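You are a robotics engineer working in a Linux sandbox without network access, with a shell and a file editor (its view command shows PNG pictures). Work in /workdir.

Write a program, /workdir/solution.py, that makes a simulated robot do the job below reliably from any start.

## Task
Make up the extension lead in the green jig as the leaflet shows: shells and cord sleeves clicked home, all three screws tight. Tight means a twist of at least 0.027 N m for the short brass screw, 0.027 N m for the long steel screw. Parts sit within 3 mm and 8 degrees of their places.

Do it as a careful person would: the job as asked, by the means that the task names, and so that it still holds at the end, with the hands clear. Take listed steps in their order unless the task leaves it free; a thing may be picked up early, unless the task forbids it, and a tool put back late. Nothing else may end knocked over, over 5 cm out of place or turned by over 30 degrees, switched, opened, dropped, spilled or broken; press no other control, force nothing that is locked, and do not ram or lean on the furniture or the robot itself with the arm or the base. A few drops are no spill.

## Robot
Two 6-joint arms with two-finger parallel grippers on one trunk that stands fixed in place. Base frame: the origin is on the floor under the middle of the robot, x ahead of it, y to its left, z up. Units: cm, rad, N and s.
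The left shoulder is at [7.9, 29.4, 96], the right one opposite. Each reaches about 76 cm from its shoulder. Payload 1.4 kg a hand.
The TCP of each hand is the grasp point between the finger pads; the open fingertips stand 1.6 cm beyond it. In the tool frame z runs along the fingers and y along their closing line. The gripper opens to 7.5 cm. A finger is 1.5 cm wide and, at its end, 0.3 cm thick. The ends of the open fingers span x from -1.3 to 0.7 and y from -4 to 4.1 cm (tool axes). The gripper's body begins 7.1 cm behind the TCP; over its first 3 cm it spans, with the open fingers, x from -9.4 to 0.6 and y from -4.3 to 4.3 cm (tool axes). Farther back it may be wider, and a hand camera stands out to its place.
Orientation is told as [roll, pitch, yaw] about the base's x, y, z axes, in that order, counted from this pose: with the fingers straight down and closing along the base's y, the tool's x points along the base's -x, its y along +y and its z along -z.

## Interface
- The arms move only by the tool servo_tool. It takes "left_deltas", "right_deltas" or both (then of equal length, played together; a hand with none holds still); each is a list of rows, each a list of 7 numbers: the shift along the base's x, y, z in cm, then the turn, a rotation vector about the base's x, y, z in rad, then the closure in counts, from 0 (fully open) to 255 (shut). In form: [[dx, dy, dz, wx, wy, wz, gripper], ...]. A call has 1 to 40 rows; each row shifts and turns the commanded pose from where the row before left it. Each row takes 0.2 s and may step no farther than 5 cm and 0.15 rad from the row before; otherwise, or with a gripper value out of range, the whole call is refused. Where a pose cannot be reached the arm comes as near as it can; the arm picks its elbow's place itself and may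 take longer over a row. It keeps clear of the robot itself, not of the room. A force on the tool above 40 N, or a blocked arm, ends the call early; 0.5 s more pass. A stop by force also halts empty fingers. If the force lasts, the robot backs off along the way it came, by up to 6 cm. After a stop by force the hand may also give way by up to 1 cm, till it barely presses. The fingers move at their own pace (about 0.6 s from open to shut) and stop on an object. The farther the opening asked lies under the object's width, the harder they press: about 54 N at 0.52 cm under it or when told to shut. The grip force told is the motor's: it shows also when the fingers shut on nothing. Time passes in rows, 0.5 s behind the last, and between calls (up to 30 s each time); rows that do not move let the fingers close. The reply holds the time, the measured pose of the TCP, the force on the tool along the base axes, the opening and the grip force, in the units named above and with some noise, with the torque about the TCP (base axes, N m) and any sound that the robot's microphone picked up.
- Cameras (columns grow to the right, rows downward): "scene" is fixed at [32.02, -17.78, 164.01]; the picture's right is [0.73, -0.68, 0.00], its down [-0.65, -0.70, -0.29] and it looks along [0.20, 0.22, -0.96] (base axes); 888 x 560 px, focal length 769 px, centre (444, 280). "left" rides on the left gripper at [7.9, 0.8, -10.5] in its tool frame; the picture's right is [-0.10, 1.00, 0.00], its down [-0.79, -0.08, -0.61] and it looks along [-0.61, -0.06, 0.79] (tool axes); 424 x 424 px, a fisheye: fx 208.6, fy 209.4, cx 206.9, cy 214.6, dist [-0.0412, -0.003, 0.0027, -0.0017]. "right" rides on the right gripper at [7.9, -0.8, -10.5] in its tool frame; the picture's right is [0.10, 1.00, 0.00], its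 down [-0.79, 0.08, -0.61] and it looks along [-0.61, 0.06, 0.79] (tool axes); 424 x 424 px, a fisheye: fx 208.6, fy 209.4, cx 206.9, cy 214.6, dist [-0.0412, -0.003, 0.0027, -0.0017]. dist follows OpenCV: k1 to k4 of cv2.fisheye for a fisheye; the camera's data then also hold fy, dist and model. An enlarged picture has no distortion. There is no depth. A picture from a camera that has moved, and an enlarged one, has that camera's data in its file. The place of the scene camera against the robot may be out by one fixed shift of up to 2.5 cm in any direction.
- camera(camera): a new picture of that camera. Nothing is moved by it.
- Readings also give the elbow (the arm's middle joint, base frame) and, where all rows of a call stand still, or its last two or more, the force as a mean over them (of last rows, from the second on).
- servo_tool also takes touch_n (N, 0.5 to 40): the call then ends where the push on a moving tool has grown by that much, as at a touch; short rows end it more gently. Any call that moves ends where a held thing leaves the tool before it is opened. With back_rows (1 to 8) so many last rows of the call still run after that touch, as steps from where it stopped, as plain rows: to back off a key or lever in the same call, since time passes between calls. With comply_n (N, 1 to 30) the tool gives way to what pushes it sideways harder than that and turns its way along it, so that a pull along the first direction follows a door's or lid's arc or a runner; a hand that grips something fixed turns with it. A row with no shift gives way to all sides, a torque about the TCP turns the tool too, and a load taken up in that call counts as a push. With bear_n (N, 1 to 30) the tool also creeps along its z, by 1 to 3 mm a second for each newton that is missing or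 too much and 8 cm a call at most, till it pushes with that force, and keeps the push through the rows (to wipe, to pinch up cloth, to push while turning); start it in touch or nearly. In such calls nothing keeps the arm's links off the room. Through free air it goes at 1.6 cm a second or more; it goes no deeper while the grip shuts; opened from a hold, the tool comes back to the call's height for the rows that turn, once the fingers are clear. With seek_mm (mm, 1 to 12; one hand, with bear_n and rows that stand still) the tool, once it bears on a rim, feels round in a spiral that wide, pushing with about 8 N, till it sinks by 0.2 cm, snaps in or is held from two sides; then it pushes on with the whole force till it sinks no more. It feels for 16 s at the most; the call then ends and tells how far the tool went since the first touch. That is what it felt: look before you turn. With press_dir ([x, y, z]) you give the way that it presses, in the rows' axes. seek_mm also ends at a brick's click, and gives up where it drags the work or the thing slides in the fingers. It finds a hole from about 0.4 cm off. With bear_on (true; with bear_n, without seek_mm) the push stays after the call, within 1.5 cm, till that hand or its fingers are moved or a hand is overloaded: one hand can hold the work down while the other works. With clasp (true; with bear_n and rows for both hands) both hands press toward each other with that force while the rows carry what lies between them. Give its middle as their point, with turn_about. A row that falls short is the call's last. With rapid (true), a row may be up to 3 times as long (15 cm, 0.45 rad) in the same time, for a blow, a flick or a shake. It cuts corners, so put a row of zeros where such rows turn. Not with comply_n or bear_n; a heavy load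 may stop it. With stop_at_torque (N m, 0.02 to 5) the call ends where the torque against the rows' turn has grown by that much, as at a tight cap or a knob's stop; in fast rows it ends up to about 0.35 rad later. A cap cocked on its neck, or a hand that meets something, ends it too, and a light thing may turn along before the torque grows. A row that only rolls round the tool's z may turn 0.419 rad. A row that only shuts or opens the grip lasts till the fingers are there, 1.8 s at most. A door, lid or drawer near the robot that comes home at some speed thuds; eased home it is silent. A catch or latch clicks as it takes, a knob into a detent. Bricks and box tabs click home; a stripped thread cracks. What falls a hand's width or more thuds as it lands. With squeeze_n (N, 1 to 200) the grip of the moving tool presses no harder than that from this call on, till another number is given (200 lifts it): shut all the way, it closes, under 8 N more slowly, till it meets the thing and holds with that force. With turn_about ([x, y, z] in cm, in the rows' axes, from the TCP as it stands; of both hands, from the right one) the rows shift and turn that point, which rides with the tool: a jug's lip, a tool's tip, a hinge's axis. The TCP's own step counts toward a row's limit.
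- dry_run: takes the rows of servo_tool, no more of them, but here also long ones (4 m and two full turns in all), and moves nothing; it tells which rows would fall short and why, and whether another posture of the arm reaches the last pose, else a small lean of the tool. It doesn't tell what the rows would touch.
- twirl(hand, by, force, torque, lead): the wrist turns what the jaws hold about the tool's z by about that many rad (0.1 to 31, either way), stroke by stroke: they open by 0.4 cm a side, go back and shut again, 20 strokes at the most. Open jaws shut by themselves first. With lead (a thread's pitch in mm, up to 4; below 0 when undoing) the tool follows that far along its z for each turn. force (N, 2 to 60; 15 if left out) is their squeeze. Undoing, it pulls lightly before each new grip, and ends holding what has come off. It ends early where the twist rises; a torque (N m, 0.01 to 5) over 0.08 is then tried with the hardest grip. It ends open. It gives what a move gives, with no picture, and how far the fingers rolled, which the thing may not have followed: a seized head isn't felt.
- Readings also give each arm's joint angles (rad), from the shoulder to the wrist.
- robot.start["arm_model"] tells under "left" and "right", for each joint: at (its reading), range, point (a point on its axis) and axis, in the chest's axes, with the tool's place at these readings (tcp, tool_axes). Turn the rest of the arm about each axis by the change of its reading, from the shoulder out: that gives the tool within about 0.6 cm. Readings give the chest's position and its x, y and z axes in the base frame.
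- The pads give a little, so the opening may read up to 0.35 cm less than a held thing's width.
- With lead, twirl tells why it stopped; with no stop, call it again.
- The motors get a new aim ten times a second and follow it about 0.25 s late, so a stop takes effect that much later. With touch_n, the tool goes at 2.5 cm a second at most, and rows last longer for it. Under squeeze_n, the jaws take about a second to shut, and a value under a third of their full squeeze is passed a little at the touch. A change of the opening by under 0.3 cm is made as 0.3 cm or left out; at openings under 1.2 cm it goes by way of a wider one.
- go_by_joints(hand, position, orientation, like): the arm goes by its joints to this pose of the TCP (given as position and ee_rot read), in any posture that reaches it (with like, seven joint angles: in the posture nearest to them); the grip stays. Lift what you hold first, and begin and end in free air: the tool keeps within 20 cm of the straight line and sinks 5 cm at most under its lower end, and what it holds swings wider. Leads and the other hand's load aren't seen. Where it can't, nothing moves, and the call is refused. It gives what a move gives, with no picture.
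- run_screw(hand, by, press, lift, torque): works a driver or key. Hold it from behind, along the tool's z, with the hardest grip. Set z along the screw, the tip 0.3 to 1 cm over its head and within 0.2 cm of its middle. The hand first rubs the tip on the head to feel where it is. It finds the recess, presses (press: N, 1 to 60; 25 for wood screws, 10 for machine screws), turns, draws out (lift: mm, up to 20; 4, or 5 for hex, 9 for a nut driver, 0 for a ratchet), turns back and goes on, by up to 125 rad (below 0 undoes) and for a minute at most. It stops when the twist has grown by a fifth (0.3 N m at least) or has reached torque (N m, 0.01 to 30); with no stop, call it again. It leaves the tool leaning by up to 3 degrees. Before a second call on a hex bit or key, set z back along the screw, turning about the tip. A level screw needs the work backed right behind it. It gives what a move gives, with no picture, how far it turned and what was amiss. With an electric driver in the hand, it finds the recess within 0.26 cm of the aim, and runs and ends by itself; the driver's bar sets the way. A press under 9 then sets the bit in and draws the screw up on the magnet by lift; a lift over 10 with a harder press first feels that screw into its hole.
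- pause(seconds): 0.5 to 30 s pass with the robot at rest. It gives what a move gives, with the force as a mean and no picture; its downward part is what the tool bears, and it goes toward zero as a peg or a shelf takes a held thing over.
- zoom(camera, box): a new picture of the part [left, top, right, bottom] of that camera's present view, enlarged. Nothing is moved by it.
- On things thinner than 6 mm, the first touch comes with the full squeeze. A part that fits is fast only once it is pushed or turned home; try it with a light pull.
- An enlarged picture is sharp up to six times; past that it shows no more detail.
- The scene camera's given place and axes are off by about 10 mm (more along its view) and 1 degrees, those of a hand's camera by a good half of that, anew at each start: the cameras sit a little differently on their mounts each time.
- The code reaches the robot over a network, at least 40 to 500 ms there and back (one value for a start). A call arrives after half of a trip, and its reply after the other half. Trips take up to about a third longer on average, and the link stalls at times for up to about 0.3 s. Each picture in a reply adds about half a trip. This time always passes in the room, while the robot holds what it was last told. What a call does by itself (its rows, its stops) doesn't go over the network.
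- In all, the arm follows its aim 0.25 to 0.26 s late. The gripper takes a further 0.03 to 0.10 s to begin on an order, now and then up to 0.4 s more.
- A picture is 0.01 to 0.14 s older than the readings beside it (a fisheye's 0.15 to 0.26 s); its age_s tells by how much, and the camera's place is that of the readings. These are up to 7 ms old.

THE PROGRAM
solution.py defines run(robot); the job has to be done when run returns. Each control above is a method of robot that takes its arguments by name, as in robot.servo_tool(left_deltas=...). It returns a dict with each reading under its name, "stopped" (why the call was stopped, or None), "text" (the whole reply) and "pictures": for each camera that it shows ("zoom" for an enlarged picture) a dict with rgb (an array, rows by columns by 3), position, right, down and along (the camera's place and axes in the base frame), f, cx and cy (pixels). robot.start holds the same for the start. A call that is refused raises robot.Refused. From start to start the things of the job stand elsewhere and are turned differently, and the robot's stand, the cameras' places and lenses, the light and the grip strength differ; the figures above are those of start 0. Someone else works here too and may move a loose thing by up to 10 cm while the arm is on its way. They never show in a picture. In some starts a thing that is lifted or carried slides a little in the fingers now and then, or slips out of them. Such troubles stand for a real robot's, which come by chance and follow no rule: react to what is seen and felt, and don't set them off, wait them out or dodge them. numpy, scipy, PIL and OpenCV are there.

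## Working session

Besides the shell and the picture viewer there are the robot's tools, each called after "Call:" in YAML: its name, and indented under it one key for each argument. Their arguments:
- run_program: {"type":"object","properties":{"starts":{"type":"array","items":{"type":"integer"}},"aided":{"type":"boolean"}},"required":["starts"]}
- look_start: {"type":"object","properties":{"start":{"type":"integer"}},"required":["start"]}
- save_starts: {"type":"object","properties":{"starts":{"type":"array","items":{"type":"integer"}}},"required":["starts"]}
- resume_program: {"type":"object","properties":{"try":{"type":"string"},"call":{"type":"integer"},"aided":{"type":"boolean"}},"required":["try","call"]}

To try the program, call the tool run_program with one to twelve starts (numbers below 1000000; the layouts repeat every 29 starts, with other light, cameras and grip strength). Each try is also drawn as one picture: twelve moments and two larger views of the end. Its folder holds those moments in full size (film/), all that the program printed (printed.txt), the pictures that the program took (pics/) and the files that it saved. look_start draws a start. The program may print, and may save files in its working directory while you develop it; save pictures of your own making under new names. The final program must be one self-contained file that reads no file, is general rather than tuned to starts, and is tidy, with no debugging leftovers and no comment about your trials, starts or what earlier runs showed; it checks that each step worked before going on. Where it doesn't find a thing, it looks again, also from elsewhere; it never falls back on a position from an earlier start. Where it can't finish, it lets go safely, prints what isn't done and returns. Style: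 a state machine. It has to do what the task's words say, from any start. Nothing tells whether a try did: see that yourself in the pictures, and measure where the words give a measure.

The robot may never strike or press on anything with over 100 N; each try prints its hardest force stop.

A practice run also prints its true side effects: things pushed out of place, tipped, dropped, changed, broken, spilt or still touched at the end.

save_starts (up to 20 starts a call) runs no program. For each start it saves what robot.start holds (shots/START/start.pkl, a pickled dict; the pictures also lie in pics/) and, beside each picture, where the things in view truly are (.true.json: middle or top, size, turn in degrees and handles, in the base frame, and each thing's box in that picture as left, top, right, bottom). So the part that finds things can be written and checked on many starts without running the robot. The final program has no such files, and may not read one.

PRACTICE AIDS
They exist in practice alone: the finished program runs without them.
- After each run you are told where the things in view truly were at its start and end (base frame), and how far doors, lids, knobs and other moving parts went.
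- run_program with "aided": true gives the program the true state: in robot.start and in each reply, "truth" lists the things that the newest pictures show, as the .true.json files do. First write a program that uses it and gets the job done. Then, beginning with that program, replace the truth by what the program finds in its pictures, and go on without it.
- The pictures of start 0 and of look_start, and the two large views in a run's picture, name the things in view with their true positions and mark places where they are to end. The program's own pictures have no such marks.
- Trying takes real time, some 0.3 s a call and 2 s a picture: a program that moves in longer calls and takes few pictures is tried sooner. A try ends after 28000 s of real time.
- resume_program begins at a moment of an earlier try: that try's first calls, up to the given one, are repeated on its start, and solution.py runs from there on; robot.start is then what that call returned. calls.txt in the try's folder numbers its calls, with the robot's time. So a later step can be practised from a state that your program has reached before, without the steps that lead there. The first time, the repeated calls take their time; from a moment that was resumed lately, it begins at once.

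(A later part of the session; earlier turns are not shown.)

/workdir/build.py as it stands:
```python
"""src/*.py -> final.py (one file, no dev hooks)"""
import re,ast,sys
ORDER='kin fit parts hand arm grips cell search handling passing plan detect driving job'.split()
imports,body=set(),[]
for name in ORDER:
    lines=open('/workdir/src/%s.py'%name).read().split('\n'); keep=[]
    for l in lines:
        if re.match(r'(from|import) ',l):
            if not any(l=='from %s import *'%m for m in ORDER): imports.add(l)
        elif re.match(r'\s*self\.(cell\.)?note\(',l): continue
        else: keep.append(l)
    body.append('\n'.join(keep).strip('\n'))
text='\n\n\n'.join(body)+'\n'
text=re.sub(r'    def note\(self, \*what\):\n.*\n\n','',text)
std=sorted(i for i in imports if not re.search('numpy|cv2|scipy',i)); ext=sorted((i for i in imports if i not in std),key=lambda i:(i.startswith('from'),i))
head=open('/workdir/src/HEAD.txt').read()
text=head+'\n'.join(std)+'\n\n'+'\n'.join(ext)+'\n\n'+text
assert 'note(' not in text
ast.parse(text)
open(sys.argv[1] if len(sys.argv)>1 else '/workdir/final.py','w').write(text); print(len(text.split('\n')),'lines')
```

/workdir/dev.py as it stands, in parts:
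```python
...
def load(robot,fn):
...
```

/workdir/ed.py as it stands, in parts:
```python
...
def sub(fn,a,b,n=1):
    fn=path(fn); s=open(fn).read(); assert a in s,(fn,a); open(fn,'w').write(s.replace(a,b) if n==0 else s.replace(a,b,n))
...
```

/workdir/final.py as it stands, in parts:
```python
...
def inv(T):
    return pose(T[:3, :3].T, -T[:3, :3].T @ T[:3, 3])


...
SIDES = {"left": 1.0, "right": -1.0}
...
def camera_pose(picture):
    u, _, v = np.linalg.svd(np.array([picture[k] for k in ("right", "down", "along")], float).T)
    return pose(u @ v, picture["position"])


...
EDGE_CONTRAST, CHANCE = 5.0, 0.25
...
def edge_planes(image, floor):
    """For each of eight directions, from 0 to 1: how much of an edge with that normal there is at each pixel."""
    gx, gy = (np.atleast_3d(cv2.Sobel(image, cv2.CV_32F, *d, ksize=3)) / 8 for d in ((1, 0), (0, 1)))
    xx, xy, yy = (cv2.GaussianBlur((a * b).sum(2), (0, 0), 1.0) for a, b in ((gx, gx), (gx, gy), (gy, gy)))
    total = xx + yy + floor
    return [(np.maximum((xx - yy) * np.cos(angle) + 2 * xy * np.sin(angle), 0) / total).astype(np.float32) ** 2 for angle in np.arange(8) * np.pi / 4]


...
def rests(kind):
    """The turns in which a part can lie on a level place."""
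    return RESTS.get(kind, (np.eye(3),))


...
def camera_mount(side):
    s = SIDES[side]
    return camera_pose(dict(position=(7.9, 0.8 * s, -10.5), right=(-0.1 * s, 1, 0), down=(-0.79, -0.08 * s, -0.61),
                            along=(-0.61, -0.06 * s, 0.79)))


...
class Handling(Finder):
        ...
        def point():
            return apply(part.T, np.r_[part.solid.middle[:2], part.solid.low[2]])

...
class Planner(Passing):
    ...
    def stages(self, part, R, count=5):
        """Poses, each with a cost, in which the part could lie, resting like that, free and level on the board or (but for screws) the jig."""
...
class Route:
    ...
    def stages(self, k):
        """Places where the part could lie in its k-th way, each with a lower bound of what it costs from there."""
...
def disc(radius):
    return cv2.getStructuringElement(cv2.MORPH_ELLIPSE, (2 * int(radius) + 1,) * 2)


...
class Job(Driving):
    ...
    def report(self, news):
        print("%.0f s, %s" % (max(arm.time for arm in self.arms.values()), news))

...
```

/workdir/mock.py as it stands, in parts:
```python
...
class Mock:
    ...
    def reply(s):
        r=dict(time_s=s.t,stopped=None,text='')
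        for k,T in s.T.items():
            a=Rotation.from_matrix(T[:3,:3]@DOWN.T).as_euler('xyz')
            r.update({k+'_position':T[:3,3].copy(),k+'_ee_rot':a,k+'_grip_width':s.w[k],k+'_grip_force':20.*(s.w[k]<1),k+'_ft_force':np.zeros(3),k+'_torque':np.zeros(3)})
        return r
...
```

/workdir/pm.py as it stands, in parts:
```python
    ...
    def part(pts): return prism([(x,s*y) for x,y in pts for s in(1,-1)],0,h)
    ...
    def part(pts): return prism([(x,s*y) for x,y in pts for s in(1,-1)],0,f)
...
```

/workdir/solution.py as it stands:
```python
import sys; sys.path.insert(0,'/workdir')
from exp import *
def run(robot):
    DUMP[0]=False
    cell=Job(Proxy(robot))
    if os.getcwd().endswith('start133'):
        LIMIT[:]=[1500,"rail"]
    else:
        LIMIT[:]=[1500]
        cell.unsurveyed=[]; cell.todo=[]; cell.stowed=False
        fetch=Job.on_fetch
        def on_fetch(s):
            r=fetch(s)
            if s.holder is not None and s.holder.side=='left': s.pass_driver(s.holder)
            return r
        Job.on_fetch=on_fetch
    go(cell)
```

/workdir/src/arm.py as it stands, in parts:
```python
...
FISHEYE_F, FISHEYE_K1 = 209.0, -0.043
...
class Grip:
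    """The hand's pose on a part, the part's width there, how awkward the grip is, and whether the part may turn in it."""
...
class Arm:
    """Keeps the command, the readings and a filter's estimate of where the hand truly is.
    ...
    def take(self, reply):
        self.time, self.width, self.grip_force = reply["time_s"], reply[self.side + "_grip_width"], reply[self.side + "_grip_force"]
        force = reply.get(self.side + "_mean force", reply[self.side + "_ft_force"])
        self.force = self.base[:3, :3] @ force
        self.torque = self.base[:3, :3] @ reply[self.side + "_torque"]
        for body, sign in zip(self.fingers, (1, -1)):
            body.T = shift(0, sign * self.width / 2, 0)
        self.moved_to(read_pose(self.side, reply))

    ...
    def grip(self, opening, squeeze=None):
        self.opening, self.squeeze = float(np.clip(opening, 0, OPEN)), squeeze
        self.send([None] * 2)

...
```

```bash
cd /workdir; grep -n "def read_joints" -A4 src/*.py; grep -n "def camera_mount" -A8 src/*.py; grep -n "FISHEYE_" src/*.py; grep -n "read_joints\|camera_mount" *.py | grep -v final | cut -c1-100 | head; awk 'length>150 {print FILENAME": "FNR": "$0}' src/*.py; grep -n "\.force\b\|grip_force" src/*.py dev.py exp.py mock.py | cut -c1-120
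```

```text
src/kin.py:129:def read_joints(side, reply):
src/kin.py-130-    a, s = reply[side + "_joint angles"], -SIDES[side]
src/kin.py-131-    return np.array([s * a[0], a[1], a[3], a[4], -s * (a[5] - np.pi / 2), -s * a[6]])
src/kin.py-132-
src/kin.py-133-
src/hand.py:32:def camera_mount(side):
src/hand.py-33-    s = SIDES[side]
src/hand.py-34-    return camera_pose(dict(position=(7.9, 0.8 * s, -10.5), right=(-0.1 * s, 1, 0), down=(-0.79, -0.08 * s, -0.61),
src/hand.py-35-                            along=(-0.61, -0.06 * s, 0.79)))
src/hand.py-36-
src/hand.py-37-
src/hand.py-38-FINGERS = {sign: finger(sign) for sign in (1, -1)}
src/hand.py-39-CAMERA_HOUSING = Solid([], plain=[box(-1.2, 1.2, -1.2, 1.2, -2.6, -0.2)])
src/arm.py:10:FISHEYE_F, FISHEYE_K1 = 209.0, -0.043
src/arm.py:175:        middle = centre + f * off * (1 + FISHEYE_K1 * off ** 2) * p[:2] / max(np.hypot(p[0], p[1]), 1e-6)
an.py:7:    q=read_joints(side,r); T=read_pose(side,r)
cal1.py:16:    print(s,w,'%.2f'%f.share(),int(sum(f.length.values())),tw(inv(Tr)@B@hand.world),np.sq
cal2.py:10:    D=[(inverse(s,read_pose(s,r)),B@C,M,read_joints(s,r),inverse(s,cmd)) for a,r,C,sc,M,c
cal2.py:11:    G=np.array([gravity(s,d[0]) for d in D]); M0=np.mean([twist(inv(camera_mount(s))@d[2]
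src/detect.py: 28:     planes = [np.where(cv2.dilate(mask, disc(3)) | hidden, 0.03, plane) for mask, plane in zip(known, edge_planes(shot.image, 2 * EDGE_CONTRAST ** 2))]
src/grips.py: 96:                     yield Grip(inv(P) @ frame @ grip.T, grip.width, grip.cost + abs(x) / solid.radius + 1.5 * abs(np.sin(2 * turn)) + abs(np.sin(turn)), True)
src/plan.py: 65:         places = [(cost + sum(np.linalg.norm(P[:2, 3] - point[:2]) < 4 for point in shunned), P) for cost, P in self.stages(part, rests(part.kind)[0])[::2]]
src/arm.py:114:        self.time, self.width, self.grip_force = reply["time_s"], reply[self.side + "_grip_width"], reply
src/arm.py:116:        self.force = self.base[:3, :3] @ force
src/handling.py:148:        self.note("shut", off, arm.width, grip.width, arm.grip_force)
src/handling.py:170:            self.note("press", force, arm.force, apply(arm.T, point))
src/handling.py:209:            self.note("put", arm.miss(aim(drop), point()), arm.force)
src/passing.py:124:        self.note("taken", off, taker.width, take.width, taker.grip_force)
dev.py:101:    print('%d %s n%-2d cmd %s | got %s | lag %s | F %s | qlag %s | at %s w%.2f'%(ROB[0].calls,self.side[0],le
mock.py:12:            r.update({k+'_position':T[:3,3].copy(),k+'_ee_rot':a,k+'_grip_width':s.w[k],k+'_grip_force':20.*(
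```

```bash
cd /workdir; cat > e12.py <<'EOF'
from ed import *
sub('kin.py','''

def read_joints(side, reply):
    a, s = reply[side + "_joint angles"], -SIDES[side]
    return np.array([s * a[0], a[1], a[3], a[4], -s * (a[5] - np.pi / 2), -s * a[6]])
''','')
sub('hand.py','''def camera_mount(side):
    s = SIDES[side]
    return camera_pose(dict(position=(7.9, 0.8 * s, -10.5), right=(-0.1 * s, 1, 0), down=(-0.79, -0.08 * s, -0.61),
                            along=(-0.61, -0.06 * s, 0.79)))


''','')
sub('arm.py','FISHEYE_F, FISHEYE_K1 = 209.0, -0.043','FISHEYE_K1 = -0.043')
sub('arm.py','''        self.time, self.width, self.grip_force = reply["time_s"], reply[self.side + "_grip_width"], reply[self.side + "_grip_force"]
        force = reply.get(self.side + "_mean force", reply[self.side + "_ft_force"])
        self.force = self.base[:3, :3] @ force
''','''        self.time, self.width = reply["time_s"], reply[self.side + "_grip_width"]
''')
sub('detect.py','''    planes = [np.where(cv2.dilate(mask, disc(3)) | hidden, 0.03, plane) for mask, plane in zip(known, edge_planes(shot.image, 2 * EDGE_CONTRAST ** 2))]
''','''    edges = edge_planes(shot.image, 2 * EDGE_CONTRAST ** 2)
    planes = [np.where(cv2.dilate(mask, disc(3)) | hidden, 0.03, plane) for mask, plane in zip(known, edges)]
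''')
sub('grips.py','''                    yield Grip(inv(P) @ frame @ grip.T, grip.width, grip.cost + abs(x) / solid.radius + 1.5 * abs(np.sin(2 * turn)) + abs(np.sin(turn)), True)
''','''                    cost = grip.cost + abs(x) / solid.radius + 1.5 * abs(np.sin(2 * turn)) + abs(np.sin(turn))
                    yield Grip(inv(P) @ frame @ grip.T, grip.width, cost, True)
''')
sub('plan.py','''        places = [(cost + sum(np.linalg.norm(P[:2, 3] - point[:2]) < 4 for point in shunned), P) for cost, P in self.stages(part, rests(part.kind)[0])[::2]]
''','''        places = [(cost + sum(np.linalg.norm(P[:2, 3] - point[:2]) < 4 for point in shunned), P)
                  for cost, P in self.stages(part, rests(part.kind)[0])[::2]]
''')
EOF
python3 e12.py; cat >> dev.py <<'EOF'
_take=Arm.take
def take(self,reply):
    self.grip_force=reply[self.side+"_grip_force"]; self.force=self.base[:3,:3]@reply.get(self.side+"_mean force",reply[self.side+"_ft_force"]); return _take(self,reply)
Arm.take=take
EOF
sed -n 20,40p src/detect.py; tail -12 src/kin.py; python3 build.py; grep -n "force\b" final.py | cut -c1-130; cd runs_off; (P="==|route|step|trouble|shove|PUT" python3 ../t6.py 089_start133 429 'LIMIT[:]=[150,"FIND","rail"]') 2>&1 | tail -12
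```

```text
    """At half size, for each of eight directions: the edges of the picture that no known thing accounts for."""
    known = np.zeros((8, *shot.rgb.shape[:2]), np.uint8)
    for body in outlined:
        e = Edges(shot, body, outlined + covered, 3000)
        u, v = np.round(e.pixels).astype(int).T
        for k in (-1, 0, 1):
            known[(bins(e.normals) + k) % 8, v, u] = 1
    hidden = cv2.dilate(silhouette(shot, covered), disc(3))
    edges = edge_planes(shot.image, 2 * EDGE_CONTRAST ** 2)
    planes = [np.where(cv2.dilate(mask, disc(3)) | hidden, 0.03, plane) for mask, plane in zip(known, edges)]
    return [np.sqrt(cv2.GaussianBlur(plane, (0, 0), 2.0)[::2, ::2]) for plane in planes]


def tint(shot, metal, point, covered):
    """At half size, from 0 to 1: how much the things near the point have that metal's colour. On the closed block, steel is what is dark."""
    def free_of(bodies):
        return cv2.dilate(silhouette(shot, bodies), disc(2))[::2, ::2] == 0

    image = cv2.GaussianBlur(shot.image, (0, 0), 0.8)[::2, ::2]
    red, yellow = np.moveaxis(chroma(image) - shot.cast - WOOD, 2, 0)
    if metal == "brass":
    q3 = bend + FORE_BEND
    return np.array([q1, q2, q3, wrap(pitch + np.pi - q2 - q3), q5, q6])


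def slack(q):
    """Distance (rad) of a posture from the nearest joint limit."""
    return float(min((q - Q_LOW).min(), (Q_HIGH - q).min()))


def read_pose(side, reply):
    roll, pitch, yaw = reply[side + "_ee_rot"]
    return pose(rz(yaw) @ ry(pitch) @ rx(roll) @ DOWN, reply[side + "_position"])
3171 lines
1090:    def give(self, force, point):
1091:        """By how much each soft joint has to be led on for the hand's point to press with that force (board axes)."""
1093:        return J.T @ (self.base[:3, :3].T @ force) / 100 / STIFFNESS
1821:        for force in PUSHES:
1822:            step, snapped = arm.give(-force * UP, point) - led, arm.clicks > heard
1825:            if stopped or snapped or force >= most:
2792:        push, more = (arm.give(force, arm.held.T[:3, 3]) for force in (SLIDE_PUSH * way, -2 * UP))
208 s, prong fitted
[429 0s] route prong 7.406
[452 49s] step PASS 6.153 True
[452 49s] == PASS prong real 37 cpu 39
[477 104s] step LAY 3.257 True
[477 104s] == LAY prong real 42 cpu 43
[477 104s] PUT right tilt=[25. 0.] x=[-0.9 0. ] open=1.60 cost=0.25 gT=[1.59 0. 1.41] w=0.50 drop=0.00 [-2.5 0. 1.64 0. -9.17 0. ]
[494 134s] route prong 2.605
[516 180s] step SEAT 0.741 True
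[516 180s] PUT right tilt=[24. -0.] x=[-0.9 0. ] open=1.50 cost=0.52 gT=[-0.38 0. 1.65] w=0.40 drop=0.20 [-2.25 0.95 0.55 0. 0. 0.
```

```bash
cd /workdir; python3 build.py && cp final.py solution.py && cp -r src src_c18 && cp final.py final_C.py; cd /tmp && python3 -c "
import importlib.util,time,pickle
t=time.time();s=importlib.util.spec_from_file_location('s','/workdir/solution.py');m=importlib.util.module_from_spec(s);s.loader.exec_module(m);print(time.time()-t)
class R: start=pickle.load(open('/workdir/shots/0/start.pkl','rb')); Refused=Exception
j=m.Job(R()); j.report('x')"; head -24 /workdir/solution.py
```

```text
3171 lines
1.9234745502471924
0 s, x
"""Makes up the extension lead in the green jig, as the leaflet shows, and tightens its three screws.

The hand cameras place the arms and the parts by fitting the edges of solid models to their pictures.
A state machine (Job, at the end) takes the leaflet's steps in order and checks each before it goes on.
Lengths are in cm; poses are 4 x 4 matrices in the work board's frame unless told otherwise.
"""
from collections import namedtuple
from contextlib import suppress
from enum import Enum
from functools import cache
from itertools import islice, product

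import cv2
import numpy as np
from scipy.spatial import ConvexHull
from scipy.spatial.transform import Rotation

# ---------------------------------------------------------------- rigid motions


def rot(v):
    """Rotation matrix of a rotation vector."""
    x, y, z = float(v[0]), float(v[1]), float(v[2])
    a = (x * x + y * y + z * z) ** 0.5
```

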